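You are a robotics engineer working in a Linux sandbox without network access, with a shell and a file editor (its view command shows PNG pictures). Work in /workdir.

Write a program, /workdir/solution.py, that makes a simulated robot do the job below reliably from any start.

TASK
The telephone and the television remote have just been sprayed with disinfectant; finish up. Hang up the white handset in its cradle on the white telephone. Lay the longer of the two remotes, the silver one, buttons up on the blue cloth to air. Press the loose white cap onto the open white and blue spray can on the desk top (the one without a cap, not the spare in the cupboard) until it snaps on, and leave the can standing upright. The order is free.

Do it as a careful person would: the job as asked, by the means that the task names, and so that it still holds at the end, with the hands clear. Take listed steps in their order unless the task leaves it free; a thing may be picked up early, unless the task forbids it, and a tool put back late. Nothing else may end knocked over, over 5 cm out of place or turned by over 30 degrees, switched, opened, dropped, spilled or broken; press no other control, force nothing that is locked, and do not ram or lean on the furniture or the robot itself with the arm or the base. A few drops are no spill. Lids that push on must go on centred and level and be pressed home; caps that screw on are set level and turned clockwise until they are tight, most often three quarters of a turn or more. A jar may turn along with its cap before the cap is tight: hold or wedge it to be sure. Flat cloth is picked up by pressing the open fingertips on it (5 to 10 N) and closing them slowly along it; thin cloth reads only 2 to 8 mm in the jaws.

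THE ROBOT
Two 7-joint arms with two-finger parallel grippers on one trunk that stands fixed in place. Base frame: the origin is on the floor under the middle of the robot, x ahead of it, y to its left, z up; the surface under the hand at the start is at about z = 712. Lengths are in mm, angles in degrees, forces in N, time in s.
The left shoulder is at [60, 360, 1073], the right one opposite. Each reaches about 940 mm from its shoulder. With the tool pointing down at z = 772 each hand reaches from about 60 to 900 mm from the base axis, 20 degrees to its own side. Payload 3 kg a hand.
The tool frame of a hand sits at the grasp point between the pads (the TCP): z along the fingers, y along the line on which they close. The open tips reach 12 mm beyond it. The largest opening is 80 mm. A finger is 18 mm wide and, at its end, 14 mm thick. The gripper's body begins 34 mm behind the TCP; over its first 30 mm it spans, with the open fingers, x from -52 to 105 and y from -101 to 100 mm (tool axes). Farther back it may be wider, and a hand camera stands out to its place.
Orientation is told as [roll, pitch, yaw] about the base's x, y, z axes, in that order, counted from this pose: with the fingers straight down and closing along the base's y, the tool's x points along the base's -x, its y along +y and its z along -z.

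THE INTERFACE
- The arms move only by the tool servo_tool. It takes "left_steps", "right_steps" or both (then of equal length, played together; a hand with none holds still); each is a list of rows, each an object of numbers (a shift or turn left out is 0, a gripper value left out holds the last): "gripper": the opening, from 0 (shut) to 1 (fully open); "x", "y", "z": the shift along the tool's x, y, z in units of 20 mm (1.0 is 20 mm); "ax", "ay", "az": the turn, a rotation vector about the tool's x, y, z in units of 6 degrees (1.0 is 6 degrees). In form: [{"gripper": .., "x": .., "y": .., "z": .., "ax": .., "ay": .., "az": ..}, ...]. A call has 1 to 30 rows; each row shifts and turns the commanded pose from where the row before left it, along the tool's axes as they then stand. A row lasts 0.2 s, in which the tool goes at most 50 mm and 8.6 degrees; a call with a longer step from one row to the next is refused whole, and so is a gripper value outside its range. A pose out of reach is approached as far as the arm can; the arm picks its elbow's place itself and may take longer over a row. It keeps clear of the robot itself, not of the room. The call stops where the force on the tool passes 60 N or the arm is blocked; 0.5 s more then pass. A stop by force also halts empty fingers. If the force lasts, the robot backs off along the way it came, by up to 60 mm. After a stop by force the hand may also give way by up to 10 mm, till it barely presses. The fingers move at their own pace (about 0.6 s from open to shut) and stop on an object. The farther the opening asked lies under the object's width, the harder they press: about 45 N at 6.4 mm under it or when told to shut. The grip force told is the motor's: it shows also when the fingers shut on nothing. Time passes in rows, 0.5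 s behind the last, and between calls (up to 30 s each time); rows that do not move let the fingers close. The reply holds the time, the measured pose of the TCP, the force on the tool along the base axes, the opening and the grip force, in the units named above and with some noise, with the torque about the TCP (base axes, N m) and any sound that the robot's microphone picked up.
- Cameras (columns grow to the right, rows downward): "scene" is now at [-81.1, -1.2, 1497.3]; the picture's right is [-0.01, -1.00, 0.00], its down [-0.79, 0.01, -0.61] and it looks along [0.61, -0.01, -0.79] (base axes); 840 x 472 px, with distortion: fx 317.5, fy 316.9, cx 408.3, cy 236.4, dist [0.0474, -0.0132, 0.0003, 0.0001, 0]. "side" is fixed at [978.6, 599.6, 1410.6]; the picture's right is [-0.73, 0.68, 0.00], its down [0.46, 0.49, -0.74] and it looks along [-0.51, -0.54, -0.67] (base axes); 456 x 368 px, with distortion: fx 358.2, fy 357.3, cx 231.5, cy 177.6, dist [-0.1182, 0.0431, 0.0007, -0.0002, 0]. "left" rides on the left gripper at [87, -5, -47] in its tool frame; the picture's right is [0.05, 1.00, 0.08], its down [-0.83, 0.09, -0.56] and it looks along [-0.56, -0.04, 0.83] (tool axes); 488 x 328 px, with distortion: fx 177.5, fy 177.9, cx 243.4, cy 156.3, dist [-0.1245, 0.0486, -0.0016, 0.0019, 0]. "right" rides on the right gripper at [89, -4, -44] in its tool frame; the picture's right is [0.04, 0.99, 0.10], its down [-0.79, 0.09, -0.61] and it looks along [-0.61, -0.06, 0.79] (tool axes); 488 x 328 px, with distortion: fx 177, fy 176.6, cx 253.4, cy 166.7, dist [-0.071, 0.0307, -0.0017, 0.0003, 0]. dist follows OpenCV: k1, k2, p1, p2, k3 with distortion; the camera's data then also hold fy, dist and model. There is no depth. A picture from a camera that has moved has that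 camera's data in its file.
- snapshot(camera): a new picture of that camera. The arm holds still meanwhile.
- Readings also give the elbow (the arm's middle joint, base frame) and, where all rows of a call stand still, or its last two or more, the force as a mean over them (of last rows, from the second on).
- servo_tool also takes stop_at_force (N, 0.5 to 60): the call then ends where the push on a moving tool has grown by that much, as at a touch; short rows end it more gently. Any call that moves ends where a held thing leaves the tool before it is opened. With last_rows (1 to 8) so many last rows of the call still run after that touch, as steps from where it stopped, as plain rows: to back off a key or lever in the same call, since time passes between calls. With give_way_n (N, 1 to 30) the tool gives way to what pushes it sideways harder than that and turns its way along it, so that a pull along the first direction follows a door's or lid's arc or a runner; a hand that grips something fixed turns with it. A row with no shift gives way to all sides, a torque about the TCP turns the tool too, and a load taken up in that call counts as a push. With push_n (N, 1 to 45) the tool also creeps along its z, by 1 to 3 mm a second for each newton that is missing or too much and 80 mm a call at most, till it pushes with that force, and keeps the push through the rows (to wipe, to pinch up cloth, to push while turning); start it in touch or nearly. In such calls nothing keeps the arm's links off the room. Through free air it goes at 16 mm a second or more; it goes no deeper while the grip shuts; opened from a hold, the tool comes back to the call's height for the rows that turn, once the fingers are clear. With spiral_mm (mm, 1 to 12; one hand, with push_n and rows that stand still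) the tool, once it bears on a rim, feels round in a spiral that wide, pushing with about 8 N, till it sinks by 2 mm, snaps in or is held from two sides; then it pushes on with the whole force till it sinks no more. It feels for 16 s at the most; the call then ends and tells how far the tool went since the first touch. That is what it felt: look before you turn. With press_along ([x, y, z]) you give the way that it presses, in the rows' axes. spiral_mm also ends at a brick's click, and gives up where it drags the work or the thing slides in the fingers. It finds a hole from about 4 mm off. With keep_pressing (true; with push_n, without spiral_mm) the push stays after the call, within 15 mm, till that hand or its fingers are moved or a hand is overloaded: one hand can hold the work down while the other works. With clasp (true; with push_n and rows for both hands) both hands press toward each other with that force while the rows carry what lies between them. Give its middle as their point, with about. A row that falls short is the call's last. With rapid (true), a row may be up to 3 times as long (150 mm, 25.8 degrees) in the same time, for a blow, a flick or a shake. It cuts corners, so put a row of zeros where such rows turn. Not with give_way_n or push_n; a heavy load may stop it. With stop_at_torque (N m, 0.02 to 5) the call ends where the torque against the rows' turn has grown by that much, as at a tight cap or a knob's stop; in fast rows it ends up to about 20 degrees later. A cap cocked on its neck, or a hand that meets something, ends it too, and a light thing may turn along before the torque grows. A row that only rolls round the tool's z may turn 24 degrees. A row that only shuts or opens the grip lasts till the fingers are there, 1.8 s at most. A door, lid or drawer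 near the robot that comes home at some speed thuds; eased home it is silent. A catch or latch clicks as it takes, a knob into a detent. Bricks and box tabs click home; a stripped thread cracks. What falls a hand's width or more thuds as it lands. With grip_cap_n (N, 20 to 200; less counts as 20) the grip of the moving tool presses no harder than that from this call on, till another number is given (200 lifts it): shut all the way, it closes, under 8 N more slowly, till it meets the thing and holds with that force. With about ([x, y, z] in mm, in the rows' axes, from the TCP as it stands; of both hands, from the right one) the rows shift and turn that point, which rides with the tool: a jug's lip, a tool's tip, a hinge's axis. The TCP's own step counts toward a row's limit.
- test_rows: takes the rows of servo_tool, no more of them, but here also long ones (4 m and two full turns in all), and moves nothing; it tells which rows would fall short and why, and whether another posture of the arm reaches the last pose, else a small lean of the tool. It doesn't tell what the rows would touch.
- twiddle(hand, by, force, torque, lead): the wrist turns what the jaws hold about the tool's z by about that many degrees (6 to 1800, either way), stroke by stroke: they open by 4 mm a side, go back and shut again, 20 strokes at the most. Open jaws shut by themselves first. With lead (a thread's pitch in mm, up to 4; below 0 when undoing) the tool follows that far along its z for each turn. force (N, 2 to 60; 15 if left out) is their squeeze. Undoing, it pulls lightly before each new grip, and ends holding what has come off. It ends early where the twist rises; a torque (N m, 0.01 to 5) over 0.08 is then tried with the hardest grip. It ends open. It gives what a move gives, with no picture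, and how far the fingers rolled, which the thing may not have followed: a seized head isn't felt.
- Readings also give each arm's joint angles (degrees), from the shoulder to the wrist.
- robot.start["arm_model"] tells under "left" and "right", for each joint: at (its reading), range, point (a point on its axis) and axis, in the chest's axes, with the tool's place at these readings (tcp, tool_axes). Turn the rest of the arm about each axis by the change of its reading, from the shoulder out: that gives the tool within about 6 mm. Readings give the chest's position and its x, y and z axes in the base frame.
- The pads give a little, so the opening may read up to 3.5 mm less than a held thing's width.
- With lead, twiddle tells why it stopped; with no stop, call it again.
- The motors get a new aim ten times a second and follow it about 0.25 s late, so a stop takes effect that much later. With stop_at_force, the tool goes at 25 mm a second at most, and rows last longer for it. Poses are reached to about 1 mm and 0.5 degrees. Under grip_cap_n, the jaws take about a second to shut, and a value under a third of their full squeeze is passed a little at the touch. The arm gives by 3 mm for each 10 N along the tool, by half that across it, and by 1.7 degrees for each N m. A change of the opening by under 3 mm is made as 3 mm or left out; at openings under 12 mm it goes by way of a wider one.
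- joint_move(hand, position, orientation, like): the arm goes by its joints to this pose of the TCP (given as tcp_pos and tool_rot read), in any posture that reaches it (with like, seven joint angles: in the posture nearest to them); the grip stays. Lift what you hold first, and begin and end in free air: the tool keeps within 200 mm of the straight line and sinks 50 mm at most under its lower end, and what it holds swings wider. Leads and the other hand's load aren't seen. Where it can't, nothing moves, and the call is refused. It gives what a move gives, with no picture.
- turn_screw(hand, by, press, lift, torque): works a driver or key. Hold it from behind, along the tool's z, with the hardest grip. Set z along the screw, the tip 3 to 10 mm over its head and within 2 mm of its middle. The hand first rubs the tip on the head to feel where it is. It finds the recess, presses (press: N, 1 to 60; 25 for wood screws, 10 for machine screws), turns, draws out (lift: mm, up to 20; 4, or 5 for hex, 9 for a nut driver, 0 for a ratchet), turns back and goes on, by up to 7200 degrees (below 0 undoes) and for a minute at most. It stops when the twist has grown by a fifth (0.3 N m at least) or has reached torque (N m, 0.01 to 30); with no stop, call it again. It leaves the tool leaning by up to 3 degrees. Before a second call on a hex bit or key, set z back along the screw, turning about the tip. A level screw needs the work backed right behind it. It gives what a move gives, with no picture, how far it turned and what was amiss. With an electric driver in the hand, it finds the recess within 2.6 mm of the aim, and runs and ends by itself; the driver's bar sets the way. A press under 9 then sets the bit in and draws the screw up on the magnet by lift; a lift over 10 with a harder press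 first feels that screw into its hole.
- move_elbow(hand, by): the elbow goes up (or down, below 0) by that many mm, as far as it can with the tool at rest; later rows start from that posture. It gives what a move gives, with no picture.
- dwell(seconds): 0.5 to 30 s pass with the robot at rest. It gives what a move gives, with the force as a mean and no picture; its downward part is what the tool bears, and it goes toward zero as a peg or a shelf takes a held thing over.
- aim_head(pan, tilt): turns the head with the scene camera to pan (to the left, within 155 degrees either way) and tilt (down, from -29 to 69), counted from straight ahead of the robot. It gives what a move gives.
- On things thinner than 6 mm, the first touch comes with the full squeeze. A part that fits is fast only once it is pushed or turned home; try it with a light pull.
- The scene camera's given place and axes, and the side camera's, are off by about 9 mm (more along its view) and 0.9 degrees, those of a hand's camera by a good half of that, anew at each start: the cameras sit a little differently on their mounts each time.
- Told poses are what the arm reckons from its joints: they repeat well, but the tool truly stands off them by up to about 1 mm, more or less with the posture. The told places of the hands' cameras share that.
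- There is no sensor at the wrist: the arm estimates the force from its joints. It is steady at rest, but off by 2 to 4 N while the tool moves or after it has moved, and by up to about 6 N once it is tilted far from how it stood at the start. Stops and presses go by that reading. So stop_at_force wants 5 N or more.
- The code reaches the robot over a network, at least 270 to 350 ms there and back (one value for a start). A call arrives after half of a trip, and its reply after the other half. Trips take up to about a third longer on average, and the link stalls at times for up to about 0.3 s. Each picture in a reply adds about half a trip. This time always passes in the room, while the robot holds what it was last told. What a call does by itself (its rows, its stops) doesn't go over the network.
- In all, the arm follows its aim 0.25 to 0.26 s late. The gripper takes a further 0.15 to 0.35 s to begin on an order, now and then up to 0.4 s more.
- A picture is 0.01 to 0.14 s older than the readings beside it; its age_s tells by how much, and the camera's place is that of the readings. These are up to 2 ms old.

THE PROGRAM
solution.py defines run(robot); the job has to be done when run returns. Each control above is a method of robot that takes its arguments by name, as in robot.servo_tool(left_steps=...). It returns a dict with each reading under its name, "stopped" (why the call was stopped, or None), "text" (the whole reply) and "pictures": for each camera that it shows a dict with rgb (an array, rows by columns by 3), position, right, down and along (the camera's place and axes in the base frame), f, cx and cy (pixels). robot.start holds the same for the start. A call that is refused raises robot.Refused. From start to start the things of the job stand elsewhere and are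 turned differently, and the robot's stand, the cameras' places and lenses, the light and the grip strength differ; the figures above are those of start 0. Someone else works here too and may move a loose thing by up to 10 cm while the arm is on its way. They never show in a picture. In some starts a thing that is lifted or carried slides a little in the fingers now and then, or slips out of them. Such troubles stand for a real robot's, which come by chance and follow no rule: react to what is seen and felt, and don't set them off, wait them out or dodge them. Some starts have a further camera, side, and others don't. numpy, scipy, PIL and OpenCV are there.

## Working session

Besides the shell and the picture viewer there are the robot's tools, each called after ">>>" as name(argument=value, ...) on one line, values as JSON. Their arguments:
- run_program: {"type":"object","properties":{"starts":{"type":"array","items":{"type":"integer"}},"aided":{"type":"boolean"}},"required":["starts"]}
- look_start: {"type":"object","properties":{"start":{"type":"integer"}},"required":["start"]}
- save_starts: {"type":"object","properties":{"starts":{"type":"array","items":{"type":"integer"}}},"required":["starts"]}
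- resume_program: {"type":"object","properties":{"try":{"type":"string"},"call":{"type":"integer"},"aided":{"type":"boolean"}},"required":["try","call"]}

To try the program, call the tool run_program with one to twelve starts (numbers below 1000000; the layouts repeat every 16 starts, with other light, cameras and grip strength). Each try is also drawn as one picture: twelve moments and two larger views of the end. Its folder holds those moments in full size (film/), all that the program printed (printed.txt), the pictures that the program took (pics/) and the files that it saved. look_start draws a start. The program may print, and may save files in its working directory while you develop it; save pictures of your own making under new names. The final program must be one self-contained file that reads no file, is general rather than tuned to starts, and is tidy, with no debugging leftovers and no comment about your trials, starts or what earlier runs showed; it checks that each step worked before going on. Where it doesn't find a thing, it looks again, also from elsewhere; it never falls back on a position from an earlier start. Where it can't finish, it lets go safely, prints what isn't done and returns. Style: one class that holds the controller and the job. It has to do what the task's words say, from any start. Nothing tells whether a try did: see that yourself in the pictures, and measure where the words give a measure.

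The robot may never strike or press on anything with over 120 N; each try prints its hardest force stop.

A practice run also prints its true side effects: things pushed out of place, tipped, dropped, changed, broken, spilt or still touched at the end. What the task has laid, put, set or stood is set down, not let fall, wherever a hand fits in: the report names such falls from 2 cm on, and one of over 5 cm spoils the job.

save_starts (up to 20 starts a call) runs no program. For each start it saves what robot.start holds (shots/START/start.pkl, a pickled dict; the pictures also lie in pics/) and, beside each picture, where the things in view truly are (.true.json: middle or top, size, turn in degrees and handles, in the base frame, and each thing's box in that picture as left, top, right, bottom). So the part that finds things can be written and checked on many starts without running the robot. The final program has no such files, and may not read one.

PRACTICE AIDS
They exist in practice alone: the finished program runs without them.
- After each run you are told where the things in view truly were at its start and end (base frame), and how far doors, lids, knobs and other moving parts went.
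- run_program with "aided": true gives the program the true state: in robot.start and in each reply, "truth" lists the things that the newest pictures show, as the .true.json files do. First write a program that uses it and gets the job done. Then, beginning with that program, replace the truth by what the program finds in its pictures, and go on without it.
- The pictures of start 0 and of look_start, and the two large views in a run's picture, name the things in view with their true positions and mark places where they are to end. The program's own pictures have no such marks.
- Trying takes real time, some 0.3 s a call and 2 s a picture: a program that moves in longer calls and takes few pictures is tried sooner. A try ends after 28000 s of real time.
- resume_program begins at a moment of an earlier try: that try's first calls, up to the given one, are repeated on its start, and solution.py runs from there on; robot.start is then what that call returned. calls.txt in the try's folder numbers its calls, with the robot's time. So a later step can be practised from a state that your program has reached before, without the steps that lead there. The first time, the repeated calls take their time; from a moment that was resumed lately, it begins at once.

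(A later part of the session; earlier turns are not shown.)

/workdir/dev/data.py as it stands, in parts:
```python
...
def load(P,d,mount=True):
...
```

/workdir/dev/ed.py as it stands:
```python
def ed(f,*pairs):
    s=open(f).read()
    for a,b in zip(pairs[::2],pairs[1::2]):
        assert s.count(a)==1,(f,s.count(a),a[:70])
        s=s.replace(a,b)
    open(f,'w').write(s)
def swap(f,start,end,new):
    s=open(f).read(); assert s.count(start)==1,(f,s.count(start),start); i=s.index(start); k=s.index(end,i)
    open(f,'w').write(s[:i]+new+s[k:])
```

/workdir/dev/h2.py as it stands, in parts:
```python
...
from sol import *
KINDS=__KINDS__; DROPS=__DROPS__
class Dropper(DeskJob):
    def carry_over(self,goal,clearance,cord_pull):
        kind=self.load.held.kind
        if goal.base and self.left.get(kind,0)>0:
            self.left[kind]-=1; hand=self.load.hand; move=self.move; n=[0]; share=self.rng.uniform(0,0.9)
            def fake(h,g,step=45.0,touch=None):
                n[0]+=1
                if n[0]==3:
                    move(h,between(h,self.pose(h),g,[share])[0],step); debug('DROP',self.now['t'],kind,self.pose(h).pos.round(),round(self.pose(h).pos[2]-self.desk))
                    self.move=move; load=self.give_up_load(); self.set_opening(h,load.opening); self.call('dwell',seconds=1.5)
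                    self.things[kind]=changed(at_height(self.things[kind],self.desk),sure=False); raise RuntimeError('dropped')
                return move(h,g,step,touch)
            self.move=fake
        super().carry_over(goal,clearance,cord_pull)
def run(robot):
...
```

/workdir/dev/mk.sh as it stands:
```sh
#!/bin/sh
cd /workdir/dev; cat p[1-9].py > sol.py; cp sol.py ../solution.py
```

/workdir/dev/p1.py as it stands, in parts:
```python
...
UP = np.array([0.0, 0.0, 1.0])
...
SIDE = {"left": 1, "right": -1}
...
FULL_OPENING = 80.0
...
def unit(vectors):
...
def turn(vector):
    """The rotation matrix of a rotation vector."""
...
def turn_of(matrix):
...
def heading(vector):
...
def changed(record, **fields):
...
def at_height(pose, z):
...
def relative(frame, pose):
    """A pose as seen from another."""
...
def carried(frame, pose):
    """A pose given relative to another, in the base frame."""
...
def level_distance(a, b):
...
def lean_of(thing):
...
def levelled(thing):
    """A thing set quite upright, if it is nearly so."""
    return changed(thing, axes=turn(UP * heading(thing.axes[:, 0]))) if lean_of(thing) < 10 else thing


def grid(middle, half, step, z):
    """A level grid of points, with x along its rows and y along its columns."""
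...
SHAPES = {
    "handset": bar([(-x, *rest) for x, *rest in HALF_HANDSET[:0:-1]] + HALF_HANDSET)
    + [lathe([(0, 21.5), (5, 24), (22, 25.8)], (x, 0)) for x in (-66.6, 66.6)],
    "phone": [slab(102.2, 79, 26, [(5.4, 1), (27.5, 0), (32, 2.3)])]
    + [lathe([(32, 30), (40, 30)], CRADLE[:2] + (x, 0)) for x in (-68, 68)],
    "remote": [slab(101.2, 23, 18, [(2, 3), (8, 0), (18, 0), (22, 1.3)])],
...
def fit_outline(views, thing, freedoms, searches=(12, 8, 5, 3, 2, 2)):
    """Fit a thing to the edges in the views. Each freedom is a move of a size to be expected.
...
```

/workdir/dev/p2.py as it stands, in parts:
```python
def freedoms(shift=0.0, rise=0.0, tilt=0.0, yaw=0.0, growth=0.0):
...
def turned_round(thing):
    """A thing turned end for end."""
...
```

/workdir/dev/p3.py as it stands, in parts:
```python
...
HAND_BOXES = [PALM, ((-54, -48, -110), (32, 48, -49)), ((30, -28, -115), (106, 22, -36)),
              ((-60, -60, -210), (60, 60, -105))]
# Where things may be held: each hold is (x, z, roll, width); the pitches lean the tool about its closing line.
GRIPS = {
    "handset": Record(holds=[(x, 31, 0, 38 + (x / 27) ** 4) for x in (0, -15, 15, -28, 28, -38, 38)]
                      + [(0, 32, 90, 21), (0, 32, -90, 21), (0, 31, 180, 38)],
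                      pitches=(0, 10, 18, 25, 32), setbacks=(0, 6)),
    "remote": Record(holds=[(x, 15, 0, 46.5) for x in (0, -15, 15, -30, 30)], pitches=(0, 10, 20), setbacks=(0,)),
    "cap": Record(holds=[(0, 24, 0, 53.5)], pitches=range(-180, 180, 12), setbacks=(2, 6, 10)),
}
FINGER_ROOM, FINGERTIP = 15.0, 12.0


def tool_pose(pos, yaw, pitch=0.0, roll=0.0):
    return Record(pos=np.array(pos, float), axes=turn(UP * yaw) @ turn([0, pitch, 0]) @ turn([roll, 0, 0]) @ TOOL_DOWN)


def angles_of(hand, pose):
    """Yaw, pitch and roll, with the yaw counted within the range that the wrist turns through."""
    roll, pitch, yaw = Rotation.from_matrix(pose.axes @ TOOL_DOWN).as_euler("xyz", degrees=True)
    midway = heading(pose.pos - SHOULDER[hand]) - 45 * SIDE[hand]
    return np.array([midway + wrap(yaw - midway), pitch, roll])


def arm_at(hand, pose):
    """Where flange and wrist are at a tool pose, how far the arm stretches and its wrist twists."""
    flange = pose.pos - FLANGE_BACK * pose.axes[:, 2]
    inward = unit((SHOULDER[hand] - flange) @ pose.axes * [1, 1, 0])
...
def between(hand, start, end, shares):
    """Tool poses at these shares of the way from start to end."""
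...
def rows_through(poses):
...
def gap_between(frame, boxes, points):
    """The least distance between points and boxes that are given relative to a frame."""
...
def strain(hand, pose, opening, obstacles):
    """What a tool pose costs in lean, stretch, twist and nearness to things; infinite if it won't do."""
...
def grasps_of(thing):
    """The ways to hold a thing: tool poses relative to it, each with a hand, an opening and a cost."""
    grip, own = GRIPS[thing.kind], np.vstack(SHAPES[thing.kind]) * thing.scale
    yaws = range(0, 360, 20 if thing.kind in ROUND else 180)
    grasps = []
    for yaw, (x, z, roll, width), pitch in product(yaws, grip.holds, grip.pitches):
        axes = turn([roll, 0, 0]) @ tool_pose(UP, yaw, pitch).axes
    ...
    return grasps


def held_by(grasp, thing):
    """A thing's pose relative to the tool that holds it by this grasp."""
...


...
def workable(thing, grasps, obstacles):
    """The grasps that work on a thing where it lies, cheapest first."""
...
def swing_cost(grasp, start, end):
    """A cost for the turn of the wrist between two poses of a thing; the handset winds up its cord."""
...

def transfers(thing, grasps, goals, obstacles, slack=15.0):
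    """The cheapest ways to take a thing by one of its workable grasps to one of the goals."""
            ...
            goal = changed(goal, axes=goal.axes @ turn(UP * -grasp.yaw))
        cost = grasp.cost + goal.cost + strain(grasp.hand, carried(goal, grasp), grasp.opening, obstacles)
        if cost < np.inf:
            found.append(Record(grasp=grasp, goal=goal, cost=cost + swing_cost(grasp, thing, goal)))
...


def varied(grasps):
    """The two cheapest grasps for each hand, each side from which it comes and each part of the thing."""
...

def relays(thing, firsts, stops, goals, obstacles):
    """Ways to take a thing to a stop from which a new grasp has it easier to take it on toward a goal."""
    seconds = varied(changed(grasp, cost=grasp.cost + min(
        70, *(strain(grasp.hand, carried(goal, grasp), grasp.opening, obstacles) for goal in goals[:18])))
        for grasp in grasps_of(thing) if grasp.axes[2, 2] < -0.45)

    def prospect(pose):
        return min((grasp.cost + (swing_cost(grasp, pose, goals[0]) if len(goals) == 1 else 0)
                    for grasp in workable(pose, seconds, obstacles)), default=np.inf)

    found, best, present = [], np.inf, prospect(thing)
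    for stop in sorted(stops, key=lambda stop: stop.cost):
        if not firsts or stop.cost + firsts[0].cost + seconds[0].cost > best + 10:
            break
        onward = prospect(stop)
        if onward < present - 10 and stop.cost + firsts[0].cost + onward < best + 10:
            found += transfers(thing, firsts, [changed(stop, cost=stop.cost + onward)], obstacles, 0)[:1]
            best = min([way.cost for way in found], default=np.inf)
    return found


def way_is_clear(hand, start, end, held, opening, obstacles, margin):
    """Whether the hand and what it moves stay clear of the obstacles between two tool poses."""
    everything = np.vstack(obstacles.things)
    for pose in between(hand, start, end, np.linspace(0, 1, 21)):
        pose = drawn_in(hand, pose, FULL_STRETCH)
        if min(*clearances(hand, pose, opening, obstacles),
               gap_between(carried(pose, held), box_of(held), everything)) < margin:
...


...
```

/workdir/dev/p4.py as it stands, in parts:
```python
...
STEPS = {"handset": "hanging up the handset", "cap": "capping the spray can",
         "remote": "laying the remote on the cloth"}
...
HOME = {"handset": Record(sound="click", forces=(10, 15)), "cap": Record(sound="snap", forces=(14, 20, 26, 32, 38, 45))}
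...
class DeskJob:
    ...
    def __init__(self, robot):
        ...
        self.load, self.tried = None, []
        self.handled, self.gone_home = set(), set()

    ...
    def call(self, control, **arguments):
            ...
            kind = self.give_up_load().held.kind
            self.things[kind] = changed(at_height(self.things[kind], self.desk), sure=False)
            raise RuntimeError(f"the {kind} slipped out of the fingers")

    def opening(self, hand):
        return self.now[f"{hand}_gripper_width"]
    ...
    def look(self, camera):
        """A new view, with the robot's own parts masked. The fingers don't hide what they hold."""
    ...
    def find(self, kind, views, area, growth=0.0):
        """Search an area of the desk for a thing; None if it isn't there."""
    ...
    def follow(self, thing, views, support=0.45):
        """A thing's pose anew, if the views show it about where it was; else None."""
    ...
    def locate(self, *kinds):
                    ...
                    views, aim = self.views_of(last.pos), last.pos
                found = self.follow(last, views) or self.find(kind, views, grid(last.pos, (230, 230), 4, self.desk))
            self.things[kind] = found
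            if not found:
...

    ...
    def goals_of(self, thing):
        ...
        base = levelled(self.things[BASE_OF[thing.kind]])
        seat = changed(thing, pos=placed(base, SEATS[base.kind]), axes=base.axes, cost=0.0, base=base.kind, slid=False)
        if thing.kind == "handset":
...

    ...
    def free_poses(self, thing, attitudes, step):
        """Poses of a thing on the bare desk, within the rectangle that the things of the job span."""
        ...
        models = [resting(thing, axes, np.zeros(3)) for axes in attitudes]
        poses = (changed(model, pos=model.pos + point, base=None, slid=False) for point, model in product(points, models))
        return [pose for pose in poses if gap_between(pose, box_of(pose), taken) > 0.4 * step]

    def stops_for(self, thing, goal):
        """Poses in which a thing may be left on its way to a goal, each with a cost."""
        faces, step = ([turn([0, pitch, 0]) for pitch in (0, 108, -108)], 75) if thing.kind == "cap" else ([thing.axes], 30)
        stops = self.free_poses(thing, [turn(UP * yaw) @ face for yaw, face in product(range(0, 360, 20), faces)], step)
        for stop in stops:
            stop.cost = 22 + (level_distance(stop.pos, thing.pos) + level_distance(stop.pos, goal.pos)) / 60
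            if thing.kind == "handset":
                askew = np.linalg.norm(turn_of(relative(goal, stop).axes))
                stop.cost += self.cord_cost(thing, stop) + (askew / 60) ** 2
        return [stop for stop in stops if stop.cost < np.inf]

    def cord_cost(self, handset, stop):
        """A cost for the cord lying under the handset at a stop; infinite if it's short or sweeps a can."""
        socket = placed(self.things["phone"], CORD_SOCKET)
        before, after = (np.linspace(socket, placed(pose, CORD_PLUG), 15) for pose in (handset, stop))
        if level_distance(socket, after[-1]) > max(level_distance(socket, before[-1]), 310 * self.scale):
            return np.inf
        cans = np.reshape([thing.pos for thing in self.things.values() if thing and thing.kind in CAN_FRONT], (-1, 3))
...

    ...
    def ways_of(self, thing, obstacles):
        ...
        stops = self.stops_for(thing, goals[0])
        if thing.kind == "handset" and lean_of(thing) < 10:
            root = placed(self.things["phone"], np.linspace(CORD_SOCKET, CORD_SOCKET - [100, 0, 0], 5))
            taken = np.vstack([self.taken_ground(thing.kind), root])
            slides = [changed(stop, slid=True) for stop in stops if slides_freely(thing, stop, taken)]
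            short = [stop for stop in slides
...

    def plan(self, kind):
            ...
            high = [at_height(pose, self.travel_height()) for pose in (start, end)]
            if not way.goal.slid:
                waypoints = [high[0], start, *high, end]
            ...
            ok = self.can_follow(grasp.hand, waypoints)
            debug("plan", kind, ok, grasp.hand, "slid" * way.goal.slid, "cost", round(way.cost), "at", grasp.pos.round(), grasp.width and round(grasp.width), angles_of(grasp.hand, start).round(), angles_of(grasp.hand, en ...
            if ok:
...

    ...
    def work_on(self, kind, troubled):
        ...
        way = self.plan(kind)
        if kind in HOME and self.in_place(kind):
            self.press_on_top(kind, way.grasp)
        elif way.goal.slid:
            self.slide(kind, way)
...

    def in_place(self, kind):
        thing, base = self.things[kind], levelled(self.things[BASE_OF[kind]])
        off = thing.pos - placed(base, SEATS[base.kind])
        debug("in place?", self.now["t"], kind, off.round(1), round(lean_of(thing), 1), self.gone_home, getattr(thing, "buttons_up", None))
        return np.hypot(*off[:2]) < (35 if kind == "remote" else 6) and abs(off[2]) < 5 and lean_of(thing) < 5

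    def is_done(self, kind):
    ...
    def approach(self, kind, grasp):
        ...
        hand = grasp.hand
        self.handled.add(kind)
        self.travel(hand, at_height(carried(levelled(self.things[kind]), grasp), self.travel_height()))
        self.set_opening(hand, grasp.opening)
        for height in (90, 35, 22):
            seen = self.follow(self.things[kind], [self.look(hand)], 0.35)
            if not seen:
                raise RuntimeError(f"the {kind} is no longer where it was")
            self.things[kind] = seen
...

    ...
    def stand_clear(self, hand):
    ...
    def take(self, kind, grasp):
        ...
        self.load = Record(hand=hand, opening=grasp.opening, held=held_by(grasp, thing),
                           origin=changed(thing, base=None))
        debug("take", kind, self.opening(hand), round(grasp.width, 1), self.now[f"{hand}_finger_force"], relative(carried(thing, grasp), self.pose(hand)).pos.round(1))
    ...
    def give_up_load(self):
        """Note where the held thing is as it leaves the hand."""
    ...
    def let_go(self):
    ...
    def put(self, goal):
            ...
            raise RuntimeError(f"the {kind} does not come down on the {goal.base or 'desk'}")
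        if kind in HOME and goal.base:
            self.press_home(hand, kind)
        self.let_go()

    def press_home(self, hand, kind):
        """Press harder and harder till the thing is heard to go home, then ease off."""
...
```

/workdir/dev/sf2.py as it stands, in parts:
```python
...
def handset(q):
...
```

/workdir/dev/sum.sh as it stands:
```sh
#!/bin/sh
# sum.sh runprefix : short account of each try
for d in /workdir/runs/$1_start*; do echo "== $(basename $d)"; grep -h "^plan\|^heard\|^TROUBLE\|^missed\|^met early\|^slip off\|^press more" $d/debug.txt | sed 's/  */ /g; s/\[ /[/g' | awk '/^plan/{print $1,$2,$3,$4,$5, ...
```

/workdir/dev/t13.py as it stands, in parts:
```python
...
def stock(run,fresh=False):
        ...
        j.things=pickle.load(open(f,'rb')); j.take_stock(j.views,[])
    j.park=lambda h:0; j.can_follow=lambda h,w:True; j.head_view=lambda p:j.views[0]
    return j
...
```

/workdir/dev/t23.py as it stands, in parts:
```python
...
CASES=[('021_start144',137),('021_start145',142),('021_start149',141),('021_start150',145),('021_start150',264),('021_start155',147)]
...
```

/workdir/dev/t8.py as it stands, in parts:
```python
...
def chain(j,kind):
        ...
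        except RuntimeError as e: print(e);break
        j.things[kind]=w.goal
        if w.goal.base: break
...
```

```bash
cd /workdir/dev && python - <<'E'
from ed import *
ed('p1.py','if lean_of(thing) < 10 else thing','if lean_of(thing) < 4 else thing')
swap('p3.py','# Where things may be held','\n\ndef tool_pose','''FINGER_ROOM, FINGERTIP = 15.0, 12.0
# Where things may be held. The pitches lean the tool about its closing line; the setbacks draw it back.
Hold = partial(Record, roll=0, yaws=(0, 180), setbacks=(0,))
HOLDS = {
    "handset": [Hold(x=x, z=31, width=38 + (x / 27) ** 4, pitches=(0, 10, 18, 25, 32), setbacks=(0, 6))
                for x in (0, -15, 15, -28, 28, -38, 38)]
    + [Hold(x=x, z=32, width=21.5, roll=roll, pitches=(0, 15, 30), setbacks=(10,))
       for x, roll in product((0, -22, 22), (90, -90))]
    + [Hold(x=66.6, z=4, width=49, roll=180, yaws=(90, 270), pitches=(-34, 0, 30, 58))],
    "remote": [Hold(x=x, z=15, width=46.5, pitches=(0, 10, 20, 30)) for x in (0, -15, 15, -30, 30, -55, 55, -75, 75)],
    "cap": [Hold(x=0, z=24, width=53.5, yaws=range(0, 360, 20), pitches=range(-180, 180, 12), setbacks=(2, 6, 10))],
}
# How things may be left on the desk for a new grasp. The cap topples by itself; the poised handset is tipped.
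POISED = 52
FACES = {"handset": [turn([roll, 0, 0]) for roll in (0, POISED, -POISED, 90, -90, 180)],
         "cap": [turn([0, pitch, 0]) for pitch in (0, 108, -108)], "remote": [np.eye(3)]}
''')
swap('p3.py','    grip, own = GRIPS','def held_by','''    grasps, own = [], np.vstack(SHAPES[thing.kind]) * thing.scale
    for hold in HOLDS[thing.kind]:
        point, width = np.array([hold.x, 0, hold.z]) * thing.scale, hold.width * thing.scale
        for yaw, pitch in product(hold.yaws, hold.pitches):
            axes = turn([hold.roll, 0, 0]) @ tool_pose(UP, yaw, pitch).axes
            poses = [Record(pos=point - setback * axes[:, 2], axes=axes) for setback in hold.setbacks]
            grasps += [changed(pose, hand=hand, yaw=yaw, width=width, cost=(hold.x / 12) ** 2,
                               opening=min(width + FINGER_ROOM, FULL_OPENING))
                       for pose in poses if gap_between(pose, HAND_BOXES, own) > 2.5 for hand in SIDE][:2]
    return grasps


''')
ed('p3.py','''def transfers(thing,''','''def swept(pose, handset):
    """Where the tool ends as it tips a poised handset onto its cups."""
    return changed(pose, pos=pose.pos - 65 * unit(handset.axes[:, 2] * [1, 1, 0]) + 26 * UP)


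def transfers(thing,''','''        cost = grasp.cost + goal.cost + strain(grasp.hand, carried(goal, grasp), grasp.opening, obstacles)
''','''        end = carried(goal, grasp)
        cost = grasp.cost + goal.cost + strain(grasp.hand, end, grasp.opening, obstacles)
        if goal.manner == "tipped":
            cost += strain(grasp.hand, swept(end, goal), grasp.opening, obstacles)
''')
swap('p3.py','def relays(','def way_is_clear','''def relays(thing, firsts, stops, goals, obstacles):
    """Ways to take a thing to a stop from which a new grasp has it easier to take it on toward a goal."""
    def onward_cost(grasp):
        direct = min(strain(grasp.hand, carried(goal, grasp), grasp.opening, obstacles) for goal in goals[:18])
        return grasp.cost + min(direct, 70) + max(118 - lean_of(grasp), 0)

    def from_above(grasps, pose):
        return [grasp for grasp in grasps if pose.axes[2] @ grasp.axes[:, 2] < -0.47]

    def prospect(pose):
        return min((grasp.cost + (swing_cost(grasp, pose, goals[0]) if len(goals) == 1 else 0)
                    for grasp in workable(pose, from_above(seconds, pose), obstacles)), default=np.inf)

    seconds = varied(changed(grasp, cost=onward_cost(grasp)) for grasp in grasps_of(thing))
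    hopes = [(stop.cost + from_above(seconds, stop.outcome)[0].cost, stop) for stop in stops if from_above(firsts, stop)]
    found, best, present = [], np.inf, prospect(thing)
    for hope, stop in sorted(hopes, key=lambda pair: pair[0]):
        if hope + firsts[0].cost > best + 10:
            break
        for way in transfers(thing, from_above(firsts, stop), [stop], obstacles, 0)[:1]:
            if way.cost + hope - stop.cost < best + 10 and (onward := prospect(stop.outcome)) < present - 10:
                found.append(changed(way, cost=way.cost + onward))
                best = min(best, found[-1].cost)
    return found


''')
ed('p4.py','base=base.kind, slid=False)','base=base.kind, manner="set")',
'''        poses = (changed(model, pos=model.pos + point, base=None, slid=False) for point, model in product(points, models))''',
'''        poses = (changed(model, pos=model.pos + point) for point, model in product(points, models))''',
'self.handled, self.gone_home = set(), set()','self.fallen, self.gone_home = set(), set()',
'        self.handled.add(kind)\n','',
'''            self.things[kind] = changed(at_height(self.things[kind], self.desk), sure=False)
''','''            self.things[kind] = changed(at_height(self.things[kind], self.desk), sure=False)
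            if not (kind == "cap" and kind in self.gone_home):
                self.fallen.add(kind)
''',
'if thing.kind == "handset" and lean_of(thing) < 10:','if thing.kind == "handset" and lean_of(thing) < 10 and thing.pos[2] < self.desk + 12:',
'changed(stop, slid=True)','changed(stop, manner="slid")',
'if not way.goal.slid:','if way.goal.manner != "slid":','"slid" * way.goal.slid','way.goal.manner','elif way.goal.slid:','elif way.goal.manner == "slid":',
'if kind in HOME and self.in_place(kind):','if kind in HOME and self.in_place(kind):',
'''    def in_place(self, kind):
''','''    def in_place(self, kind):
        """Whether a thing is where it belongs. One that fell there is still to be set down properly."""
''',
'''        return np.hypot(*off[:2]) < (35 if kind == "remote" else 6) and abs(off[2]) < 5 and lean_of(thing) < 5
''','''        return (np.hypot(*off[:2]) < (35 if kind == "remote" else 6) and abs(off[2]) < 5 and lean_of(thing) < 5
                and kind not in self.fallen)
''',
'''        if kind in HOME and goal.base:
            self.press_home(hand, kind)
        self.let_go()
''','''        self.fallen.discard(kind)
        if kind in HOME and goal.base:
            self.press_home(hand, kind)
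        elif goal.manner == "tipped":
            self.tip_over(goal)
        self.let_go()

    def tip_over(self, goal):
        """Open the grip bit by bit while sweeping on, so that the upper finger tips the handset onto its cups."""
        hand = self.give_up_load().hand
        rows = rows_through(between(hand, self.pose(hand), swept(self.pose(hand), goal), np.linspace(0, 1, 16)))
        for number, row in enumerate(rows[:8], 1):
            row["gripper"] = (self.opening(hand) + 3.2 * number) / FULL_OPENING
        self.call("servo_tool", **{f"{hand}_steps": rows})
        self.things[goal.kind] = goal.outcome
        self.stand_clear(hand)
''','origin=changed(thing, base=None))','origin=changed(thing, base=None, manner="set"))',
'''            seen = self.follow(self.things[kind], [self.look(hand)], 0.35)
            if not seen:
''','''            seen, view = self.things[kind], self.look(hand)
            if fit_outline([view], seen, freedoms(1), (2,)).seen > 30:
                seen = self.follow(seen, [view], 0.35)
            if not seen:
''',
'''                found = self.follow(last, views) or self.find(kind, views, grid(last.pos, (230, 230), 4, self.desk))
''','''                found = (self.follow(last, views, 0.7) or self.find(kind, views, grid(last.pos, (230, 230), 4, self.desk)))
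''')
swap('p4.py','    def stops_for(','    def cord_cost','''    def stops_for(self, thing, goal):
        """Poses in which a thing may be left on its way to a goal, each with its outcome and a cost."""
        faces = [face for face in FACES[thing.kind] if lean_of(Record(axes=face)) < lean_of(thing) + 25]
        attitudes = [turn(UP * yaw) @ face for yaw, face in product(range(0, 360, 20), faces)]
        stops = []
        for pose in self.free_poses(thing, attitudes, 75 if thing.kind == "cap" else 30 if len(faces) == 1 else 50):
            cost = 22 + (level_distance(pose.pos, thing.pos) + level_distance(pose.pos, goal.pos)) / 60
            stop = changed(pose, base=None, manner="set", outcome=pose, cost=cost)
            if thing.kind == "handset":
                upright = changed(at_height(pose, self.desk), axes=turn(UP * heading(pose.axes[:, 0])))
                stop.cost += self.cord_cost(thing, upright) + (turn_of(relative(goal, upright).axes)[2] / 60) ** 2
                if round(lean_of(pose)) == POISED:
                    stop.manner, stop.outcome = "tipped", upright
            stops.append(stop)
        return [stop for stop in stops if stop.cost < np.inf]

''')
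E
grep -n "def locate" -A20 p4.py | head -5; cat t14.py
```

```text
313:    def locate(self, *kinds):
314-        """Look afresh at these things; search nearby, then the whole desk, for any that has gone."""
315-        views, aim = [], None
316-        for kind in kinds:
317-            last, found = self.things.get(kind), None
from t13 import *
from t8 import chain
for run in sys.argv[1:]:
    j=stock(run); print('==',run,j.things['handset'].pos.round(),round(heading(j.things['handset'].axes[:,0])),len(j.clutter)); chain(j,'handset'); chain(j,'cap'); chain(j,'remote')
```

```bash
cd /workdir/dev && python - <<'E'
from ed import *
ed('p4.py','''                found = (self.follow(last, views, 0.7) or self.find(kind, views, grid(last.pos, (230, 230), 4, self.desk)))
''','''                found = self.seek_near(last, views)
''','''    def locate(self''','''    def seek_near(self, last, views):
        """A thing's pose anew, where it was or nearby; None if the views don't show it."""
        followed = self.follow(last, views)
        if followed and (last.kind not in STEPS or followed.support > 0.7):
            return followed
        found = self.find(last.kind, views, grid(last.pos, (230, 230), 4, self.desk))
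        return found if not followed or found and found.support > followed.support + 0.12 else followed

    def locate(self''')
ed('t8.py','j.things[kind]=w.goal','j.things[kind]=getattr(w.goal,"outcome",w.goal) if not w.goal.base else w.goal')
ed('t13.py','j.park=lambda h:0;','j.park=lambda h:0;')
E
sh mk.sh; grep -h -B2 "^in place" ../runs/020_*/debug.txt | grep "^follow" | awk '{print $3,$(NF-1)}' | sort | awk '{a[$1]=a[$1]" "$2}END{for(k in a)print k,a[k]}'
cat > t28.py <<'E'
from t23 import *
from t8 import chain
for run,t0,kind in [(*c,'handset') for c in CASES]+[('021_start147',0,'handset'),('021_start144',540,'remote'),('021_start149',691,'remote')]:
    j=stock(run)
    if t0:
        f=pickle.load(open(f'/workdir/runs/{run}/found_{t0}.pkl','rb')); j.things[kind]=turned_round(f) if t0 in (264,147) else f
    print('==',run,t0,kind,j.things[kind].pos,round(lean_of(j.things[kind]))); chain(j,kind)
E
time python t28.py
```

```text
can  0.55 0.62 0.65 0.71 0.77 0.79 0.82 0.82 0.82 0.87 0.9
cap  0.69 0.78 0.8 0.8 0.8 0.83 0.85 0.87 0.9 0.9
phone  0.93 0.94 0.94 0.95 0.96 0.97 0.97 0.98 0.98 0.98 0.99 0.99
remote  0.86 0.9 0.93 0.93 0.93 0.94 0.94 0.94 0.95 0.98
handset  0.66 0.7 0.73 0.74 0.74 0.74 0.77 0.82 0.82 0.84 0.97 0.98 0.98 0.98 0.99 1.0
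== 021_start144 137 handset [560.   96.3 740.1] 87
left tipped cost 62 at [  0. -10.  32.] 21 [-114.   -3.   -3.] [-160.    0.  -38.] to [416. 380. 730.] 20 52 None 470 341
left set cost 4 at [ 0.  0. 31.] 38 [20.  0.  0.] [-1.  0.  0.] to [664. 324. 746.] -1 0 phone 295 525
== 021_start145 142 handset [764.5 107.2 730.4] 179
left set cost 260 at [65.  0.  4.] 48 [-174.    0.   -0.] [-150.   -0.    0.] to [565. 157. 731.] -60 180 None 705 527
left set cost 210 at [65.  0.  4.] 48 [-150.  -34.    0.] [-150.   56.   -0.] to [396. 397. 715.] -60 90 None 604 293
left tipped cost 59 at [  0. -10.  31.] 21 [-60.   0.   0.] [-20.   0.  38.] to [441. 481. 706.] -20 52 None 313 319
left set cost 4 at [ 0.  0. 30.] 37 [-20.   0.   0.] [4. 0. 0.] to [646. 381. 720.] 4 0 phone 344 512
== 021_start149 141 handset [567.5 203.1 732.2] 3
left set cost 7 at [ 0.  0. 31.] 37 [12.  0.  0.] [5. 0. 0.] to [619. 306. 731.] 5 0 phone 455 485
== 021_start150 145 handset [834.1  89.4 780. ] 0
left set cost 15 at [-31.   0.  34.] 43 [-171.   18.    0.] [-182.   18.    0.] to [907. 280. 815.] -2 0 phone 659 675
== 021_start150 264 handset [868.  187.8 818.3] 1
left set cost 11 at [-16.   0.  34.] 42 [-181.   25.    0.] [-182.   25.    0.] to [907. 280. 815.] -2 0 phone 648 671
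== 021_start155 147 handset [849.5 -68.2 761.5] 179
neither hand has a free way to move the handset
== 021_start147 0 handset [ 764.7 -153.4  739.6] 89
right tipped cost 79 at [ 0. 10. 32.] 22 [165.   0.   1.] [180.   0.  38.] to [615.  14. 731.] 0 52 None 642 665
left set cost 5 at [15.  0. 31.] 39 [0. 0. 0.] [1. 0. 0.] to [668. 324. 746.] 1 0 phone 591 544
== 021_start144 540 remote [369.7  34.9 713.8] 0
left set cost 77 at [-75.   0.  15.] 46 [36.  0.  0.] [-75.   0.   0.] to [381. 176. 718.] -75 0 cloth 383 269
== 021_start149 691 remote [338.3  -3.3 712.8] 7
right set cost 43 at [-54.   0.  15.] 46 [239.  15.   5.] [111.  20.   0.] to [352. 134. 705.] -69 0 cloth 308 589
real	0m36.172s
user	0m35.548s
sys	0m0.428s
```

```bash
cd /workdir/dev && python - <<'E'
from ed import *
ed('p3.py','Hold = partial(Record, roll=0, yaws=(0, 180), setbacks=(0,))','Hold = partial(Record, roll=0, yaws=(0, 180), setbacks=(0,), cost=0)',
'''    + [Hold(x=66.6, z=4, width=49, roll=180, yaws=(90, 270), pitches=(-34, 0, 30, 58))],''','''    + [Hold(x=x, z=27, width=38.5, roll=180, pitches=(0, 15, 30), setbacks=(0, 6), cost=35) for x in (0, -22, 22)]
    + [Hold(x=66.6, z=4, width=49, roll=180, yaws=(90, 270), pitches=(-34, 0, 58))],''','cost=(hold.x / 12) ** 2,','cost=hold.cost + (hold.x / 12) ** 2,')
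ed('h2.py',"raise RuntimeError('dropped')","self.fallen.add(kind); raise RuntimeError('dropped')","        super().carry_over(goal,clearance,cord_pull)","        try: super().carry_over(goal,clearance,cord_pull)\n        finally: self.__dict__.pop('move',None)","5+DROPS","4+3*DROPS")
E
sh mk.sh; python t28.py | sed -n '4,8p;15,19p'; cd ..; sed 's/__KINDS__/["handset"]/; s/__DROPS__/1/' dev/h2.py > solution.py
```

```text
== 021_start145 142 handset [764.5 107.2 730.4] 179
left set cost 252 at [ 0.  0. 26.] 38 [-84.   0.   0.] [-120.    0.    0.] to [415. 407. 731.] -120 180 None 680 314
left set cost 208 at [65.  0.  4.] 48 [-30. -34.   0.] [70. 56. -0.] to [522. 527. 715.] -20 90 None 248 617
left tipped cost 56 at [ 0. 10. 31.] 21 [-20.   0.   0.] [  0.   0. -38.] to [522. 544. 706.] 0 52 None 409 487
left set cost 4 at [ 0.  0. 30.] 37 [0. 0. 0.] [4. 0. 0.] to [646. 381. 720.] 4 0 phone 434 512
left set cost 11 at [-16.   0.  34.] 42 [-181.   25.    0.] [-182.   25.    0.] to [907. 280. 815.] -2 0 phone 648 671
== 021_start155 147 handset [849.5 -68.2 761.5] 179
neither hand has a free way to move the handset
== 021_start147 0 handset [ 764.7 -153.4  739.6] 89
right tipped cost 79 at [ 0. 10. 32.] 22 [165.   0.   1.] [180.   0.  38.] to [615.  14. 731.] 0 52 None 642 665
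```

>>> run_program(starts=[144,145,147], aided=true)

```text
start 144: the program ran to its end; ended at 734 s after 357 calls; force stops 0; side effects: handset tipped; tv remote lies mostly off the cloth; picture: runs/024_start144/film.png
truly, at the start (base frame, mm): telephone handset middle [572.0, 95.0, 733.0], turned -55.0 degrees; telephone cradle top [665.0, 323.0, 744.0], turned -91.0 degrees; television remote middle [349.0, -193.0, 723.0], turned 175.0 degrees; blue screen cloth middle [379.0, 176.0, 715.0], its own corners [[455.0, 250.0, 716.0], [309.0, 252.0, 715.0], [307.0, 107.0, 715.0], [451.0, 105.0, 715.0]], 100% lying open; disinfectant spray can middle [635.0, -61.0, 792.0], turned -64.0 degrees; disinfectant spray button middle [635.0, -61.0, 881.0], slid to -0.0 (shut 0.0, open 2.0); green fogger cap middle [439.0, 17.0, 838.0], turned -122.0 degrees; order sheet middle [575.0, -309.0, 712.0], its own corners [[675.0, -175.0, 712.0], [471.0, -179.0, 712.0], [475.0, -443.0, 712.0], [680.0, -439.0, 712.0]], 100% lying open; black cleaner cap middle [424.0, -404.0, 869.0], turned 174.0 degrees; telephone redial key middle [615.0, 261.0, 746.0], slid to -0.0 (shut 0.0, open 2.0); television remote last channel button middle [406.0, -198.0, 735.0], slid to -0.0 (shut 0.0, open 1.0); telephone flash key middle [615.0, 231.0, 746.0], slid to -0.0 (shut 0.0, open 2.0); green fogger can middle [439.0, 17.0, 774.0], turned -122.0 degrees; telephone star key middle [642.0, 265.0, 746.0], slid to -0.0 (shut 0.0, open 2.0); coiled handset cord middle [471.0, 164.0, 723.0]; telephone number zero key middle [641.0, 246.0, 746.0], slid to -0.0 (shut 0.0, open 2.0)
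truly, at the end (base frame, mm): telephone handset middle [430.0, 545.0, 733.0], turned 125.0 degrees; telephone cradle top [665.0, 323.0, 744.0], turned -91.0 degrees; television remote middle [349.0, -193.0, 723.0], turned 175.0 degrees; blue screen cloth middle [377.0, 178.0, 716.0], its own corners [[452.0, 257.0, 716.0], [306.0, 252.0, 715.0], [306.0, 105.0, 715.0], [452.0, 110.0, 715.0]], 100% lying open; disinfectant spray can middle [635.0, -61.0, 792.0], turned -64.0 degrees; black cleaner cap middle [424.0, -404.0, 869.0], turned 174.0 degrees; stereo power button middle [489.0, 694.0, 797.0], slid to -0.0 (shut 0.0, open 2.0); stereo source button middle [519.0, 694.0, 797.0], slid to -0.0 (shut 0.0, open 2.0); stereo tuning knob middle [505.0, 748.0, 807.0], turned to 0.0 degrees (shut 0.0, open 270.0); black screen cleaner can middle [424.0, -404.0, 785.0], turned 174.0 degrees; second binder clip lever middle [459.0, -614.0, 733.0], turned to -0.0 degrees (shut 0.0, open 38.0)
truly, parts that move: disinfectant spray button slides from 0 (shut) to 2 (open) mm: -0 at the start, -0 to -0 on the way, -0 at the end; telephone redial key slides from 0 (shut) to 2 (open) mm: -0 at the start, -0 to -0 on the way, -0 at the end; television remote last channel button slides from 0 (shut) to 1 (open) mm: -0 at the start, -0 to -0 on the way, -0 at the end; telephone flash key slides from 0 (shut) to 2 (open) mm: -0 at the start, -0 to -0 on the way, -0 at the end; telephone star key slides from 0 (shut) to 2 (open) mm: -0 at the start, -0 to -0 on the way, -0 at the end; telephone number zero key slides from 0 (shut) to 2 (open) mm: -0 at the start, -0 to -0 on the way, -0 at the end; television remote number zero button slides from 0 (shut) to 1 (open) mm: -0 at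 the start, -0 to -0 on the way, -0 at the end; card case lid turns from 0 (shut) to 115 (open) degrees: -0 at the start, -0 to -0 on the way, -0 at the end
Trouble: dropped
Trouble: the left hand met something on its way
Trouble: the left hand met something on its way
Trouble: the left hand met something on its way
Trouble: the left hand met something on its way
handset False

start 145: the program ran to its end; ended at 879 s after 421 calls; force stops 0; side effects: handset tipped; tv remote lies mostly off the cloth; picture: runs/024_start145/film.png
truly, at the start (base frame, mm): telephone handset middle [636.0, 125.0, 708.0], turned 136.0 degrees; telephone cradle top [647.0, 380.0, 719.0], turned -86.0 degrees; television remote middle [390.0, -123.0, 698.0], turned -11.0 degrees; blue screen cloth middle [380.0, 214.0, 691.0], its own corners [[448.0, 292.0, 691.0], [305.0, 282.0, 690.0], [316.0, 140.0, 690.0], [456.0, 151.0, 690.0]], 100% lying open; disinfectant spray can middle [586.0, -31.0, 766.0], turned -129.0 degrees; disinfectant spray button middle [586.0, -31.0, 853.0], slid to -0.0 (shut 0.0, open 2.0); telephone redial key middle [603.0, 316.0, 721.0], slid to -0.0 (shut 0.0, open 2.0); telephone flash key middle [605.0, 286.0, 721.0], slid to -0.0 (shut 0.0, open 2.0); telephone star key middle [629.0, 322.0, 721.0], slid to -0.0 (shut 0.0, open 2.0); telephone number zero key middle [630.0, 303.0, 721.0], slid to -0.0 (shut 0.0, open 2.0); coiled handset cord middle [621.0, 277.0, 721.0]; telephone hash key middle [632.0, 284.0, 721.0], slid to -0.0 (shut 0.0, open 2.0); telephone number seven key middle [648.0, 323.0, 721.0], slid to -0.0 (shut 0.0, open 2.0); telephone number eight key middle [649.0, 304.0, 721.0], slid to -0.0 (shut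 0.0, open 2.0); telephone number nine key middle [650.0, 285.0, 721.0], slid to -0.0 (shut 0.0, open 2.0); telephone number four key middle [666.0, 324.0, 721.0], slid to -0.0 (shut 0.0, open 2.0)
truly, at the end (base frame, mm): telephone handset middle [447.0, 475.0, 708.0], turned 103.0 degrees; telephone cradle top [647.0, 380.0, 719.0], turned -86.0 degrees; television remote middle [390.0, -123.0, 698.0], turned -11.0 degrees; blue screen cloth middle [380.0, 214.0, 691.0], its own corners [[448.0, 292.0, 691.0], [305.0, 282.0, 690.0], [316.0, 140.0, 690.0], [456.0, 151.0, 690.0]], 100% lying open; disinfectant spray can middle [586.0, -31.0, 766.0], turned -129.0 degrees; stereo power button middle [445.0, 728.0, 771.0], slid to -0.0 (shut 0.0, open 2.0); black cleaner cap middle [471.0, -349.0, 841.0], turned 179.0 degrees; stereo source button middle [474.0, 730.0, 771.0], slid to -0.0 (shut 0.0, open 2.0); stereo tuning knob middle [456.0, 782.0, 780.0], turned to 0.0 degrees (shut 0.0, open 270.0)
truly, parts that move: disinfectant spray button slides from 0 (shut) to 2 (open) mm: -0 at the start, -0 to -0 on the way, -0 at the end; telephone redial key slides from 0 (shut) to 2 (open) mm: -0 at the start, -0 to -0 on the way, -0 at the end; telephone flash key slides from 0 (shut) to 2 (open) mm: -0 at the start, -0 to -0 on the way, -0 at the end; telephone star key slides from 0 (shut) to 2 (open) mm: -0 at the start, -0 to -0 on the way, -0 at the end; telephone number zero key slides from 0 (shut) to 2 (open) mm: -0 at the start, -0 to -0 on the way, -0 at the end; telephone hash key slides from 0 (shut) to 2 (open) mm: -0 at the start, -0 to -0 on the way, -0 at the end; telephone number seven key slides from 0 (shut) to 2 (open) mm: -0 at the start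, -0 to -0 on the way, -0 at the end; telephone number eight key slides from 0 (shut) to 2 (open) mm: -0 at the start, -0 to -0 on the way, -0 at the end
Trouble: dropped
Trouble: the handset slipped out of the fingers
handset False

start 147: the program ran to its end; ended at 1016 s after 491 calls; force stops 0; side effects: tv remote lies mostly off the cloth; picture: runs/024_start147/film.png
truly, at the start (base frame, mm): telephone handset middle [757.0, -174.0, 738.0], turned -105.0 degrees; telephone cradle top [668.0, 325.0, 745.0], turned -89.0 degrees; television remote middle [371.0, -177.0, 724.0], turned -162.0 degrees; blue screen cloth middle [384.0, 165.0, 716.0], its own corners [[458.0, 243.0, 716.0], [310.0, 239.0, 716.0], [314.0, 93.0, 716.0], [460.0, 96.0, 715.0]], 100% lying open; disinfectant spray can middle [582.0, -136.0, 794.0], turned -20.0 degrees; disinfectant spray button middle [582.0, -136.0, 884.0], slid to -0.0 (shut 0.0, open 2.0); black cleaner cap middle [450.0, -421.0, 872.0], turned 176.0 degrees; order sheet middle [601.0, -319.0, 713.0], its own corners [[699.0, -180.0, 713.0], [492.0, -189.0, 713.0], [503.0, -457.0, 713.0], [711.0, -448.0, 713.0]], 100% lying open; telephone redial key middle [620.0, 260.0, 747.0], slid to -0.0 (shut 0.0, open 2.0); telephone flash key middle [621.0, 229.0, 747.0], slid to -0.0 (shut 0.0, open 2.0); green fogger cap middle [453.0, 22.0, 840.0], turned -128.0 degrees; telephone star key middle [647.0, 265.0, 747.0], slid to -0.0 (shut 0.0, open 2.0); telephone number zero key middle [648.0, 245.0, 747.0], slid to -0.0 (shut 0.0, open 2.0); telephone number seven key middle [667.0, 265.0, 747.0], slid to -0.0 (shut 0.0, open 2.0); telephone hash key middle [648.0, 226.0, 747.0], slid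 to -0.0 (shut 0.0, open 2.0); telephone number eight key middle [667.0, 246.0, 747.0], slid to -0.0 (shut 0.0, open 2.0)
truly, at the end (base frame, mm): telephone handset middle [510.0, 465.0, 741.0], turned -91.0 degrees; telephone cradle top [668.0, 325.0, 745.0], turned -89.0 degrees; television remote middle [371.0, -177.0, 724.0], turned -162.0 degrees; blue screen cloth middle [384.0, 165.0, 716.0], its own corners [[458.0, 244.0, 716.0], [310.0, 240.0, 716.0], [314.0, 93.0, 716.0], [460.0, 97.0, 715.0]], 100% lying open; disinfectant spray can middle [582.0, -136.0, 794.0], turned -20.0 degrees; black cleaner cap middle [450.0, -421.0, 872.0], turned 176.0 degrees; stereo power button middle [477.0, 694.0, 799.0], slid to -0.0 (shut 0.0, open 2.0); stereo source button middle [508.0, 695.0, 799.0], slid to -0.0 (shut 0.0, open 2.0); stereo tuning knob middle [491.0, 749.0, 809.0], turned to 0.0 degrees (shut 0.0, open 270.0); black screen cleaner can middle [450.0, -421.0, 786.0], turned 176.0 degrees; second binder clip lever middle [492.0, -632.0, 735.0], turned to -0.0 degrees (shut 0.0, open 38.0)
truly, parts that move: disinfectant spray button slides from 0 (shut) to 2 (open) mm: -0 at the start, -0 to -0 on the way, -0 at the end; telephone redial key slides from 0 (shut) to 2 (open) mm: -0 at the start, -0 to -0 on the way, -0 at the end; telephone flash key slides from 0 (shut) to 2 (open) mm: -0 at the start, -0 to -0 on the way, -0 at the end; telephone star key slides from 0 (shut) to 2 (open) mm: -0 at the start, -0 to -0 on the way, -0 at the end; telephone number zero key slides from 0 (shut) to 2 (open) mm: -0 at the start, -0 to -0 on the way, -0 at the end; telephone number seven key slides from 0 (shut) to 2 (open) mm: -0 at the start, -0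 to -0 on the way, -0 at the end; telephone hash key slides from 0 (shut) to 2 (open) mm: -0 at the start, -0 to -0 on the way, -0 at the end; telephone number eight key slides from 0 (shut) to 2 (open) mm: -0 at the start, -0 to -0 on the way, -0 at the end
Trouble: the handset does not come down on the desk
Trouble: the handset does not come down on the desk
handset False
```

```bash
cd /workdir && sh dev/mk.sh && wc -l dev/p?.py solution.py && sh dev/sum.sh 024 | head -150
```

```text
   395 dev/p1.py
   185 dev/p2.py
   251 dev/p3.py
   761 dev/p4.py
    15 dev/pm.py
     9 dev/pt.py
  1592 solution.py
  3208 total
== 024_start144
plan handset True left set cost 5 phone;TROUBLE 145.8 dropped;plan handset True left tipped cost 64 None;plan handset True left set cost 203 None;plan handset True left set cost 205 None;TROUBLE 449.6 the left hand met something on its way;plan handset True left set cost 224 None;TROUBLE 539.5 the left hand met something on its way;plan handset True left set cost 245 None;TROUBLE 632.4 the left hand met something on its way;plan handset True left set cost 265 None;TROUBLE 723.5 the left hand met something on its way;

697.8 handset [-233.3 223.5 9.9] 178.9 set() |
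== 024_start145
plan handset True left set cost 13 phone;TROUBLE 150.0 dropped;plan handset True left tipped cost 67 None;TROUBLE 254.3 the handset slipped out of the fingers;plan handset True left tipped cost 75 None;plan handset True left tipped cost 64 None;plan handset True left tipped cost 62 None;plan handset True left tipped cost 63 None;plan handset True left tipped cost 67 None;

872.0 handset [-198.3 95.3 10. ] 178.7 set() |
== 024_start147
plan handset True right tipped cost 79 None;plan handset True left tipped cost 75 None;plan handset True left set cost 217 None;missed left 331.3 [-2. -3.2 1.8] [0.1 -0. 0.3] [661. -64. 968.];slip off 40 0 7.4;TROUBLE 399.7 the handset does not come down on the desk;plan handset True left set cost 237 None;TROUBLE 586.4 the handset does not come down on the desk;plan handset True left set cost 258 None;plan handset True left tipped cost 57 None;plan handset True left tipped cost 57 None;

1008.8 handset [-156.8 120.9 -14.1] 62.6 set() |
```

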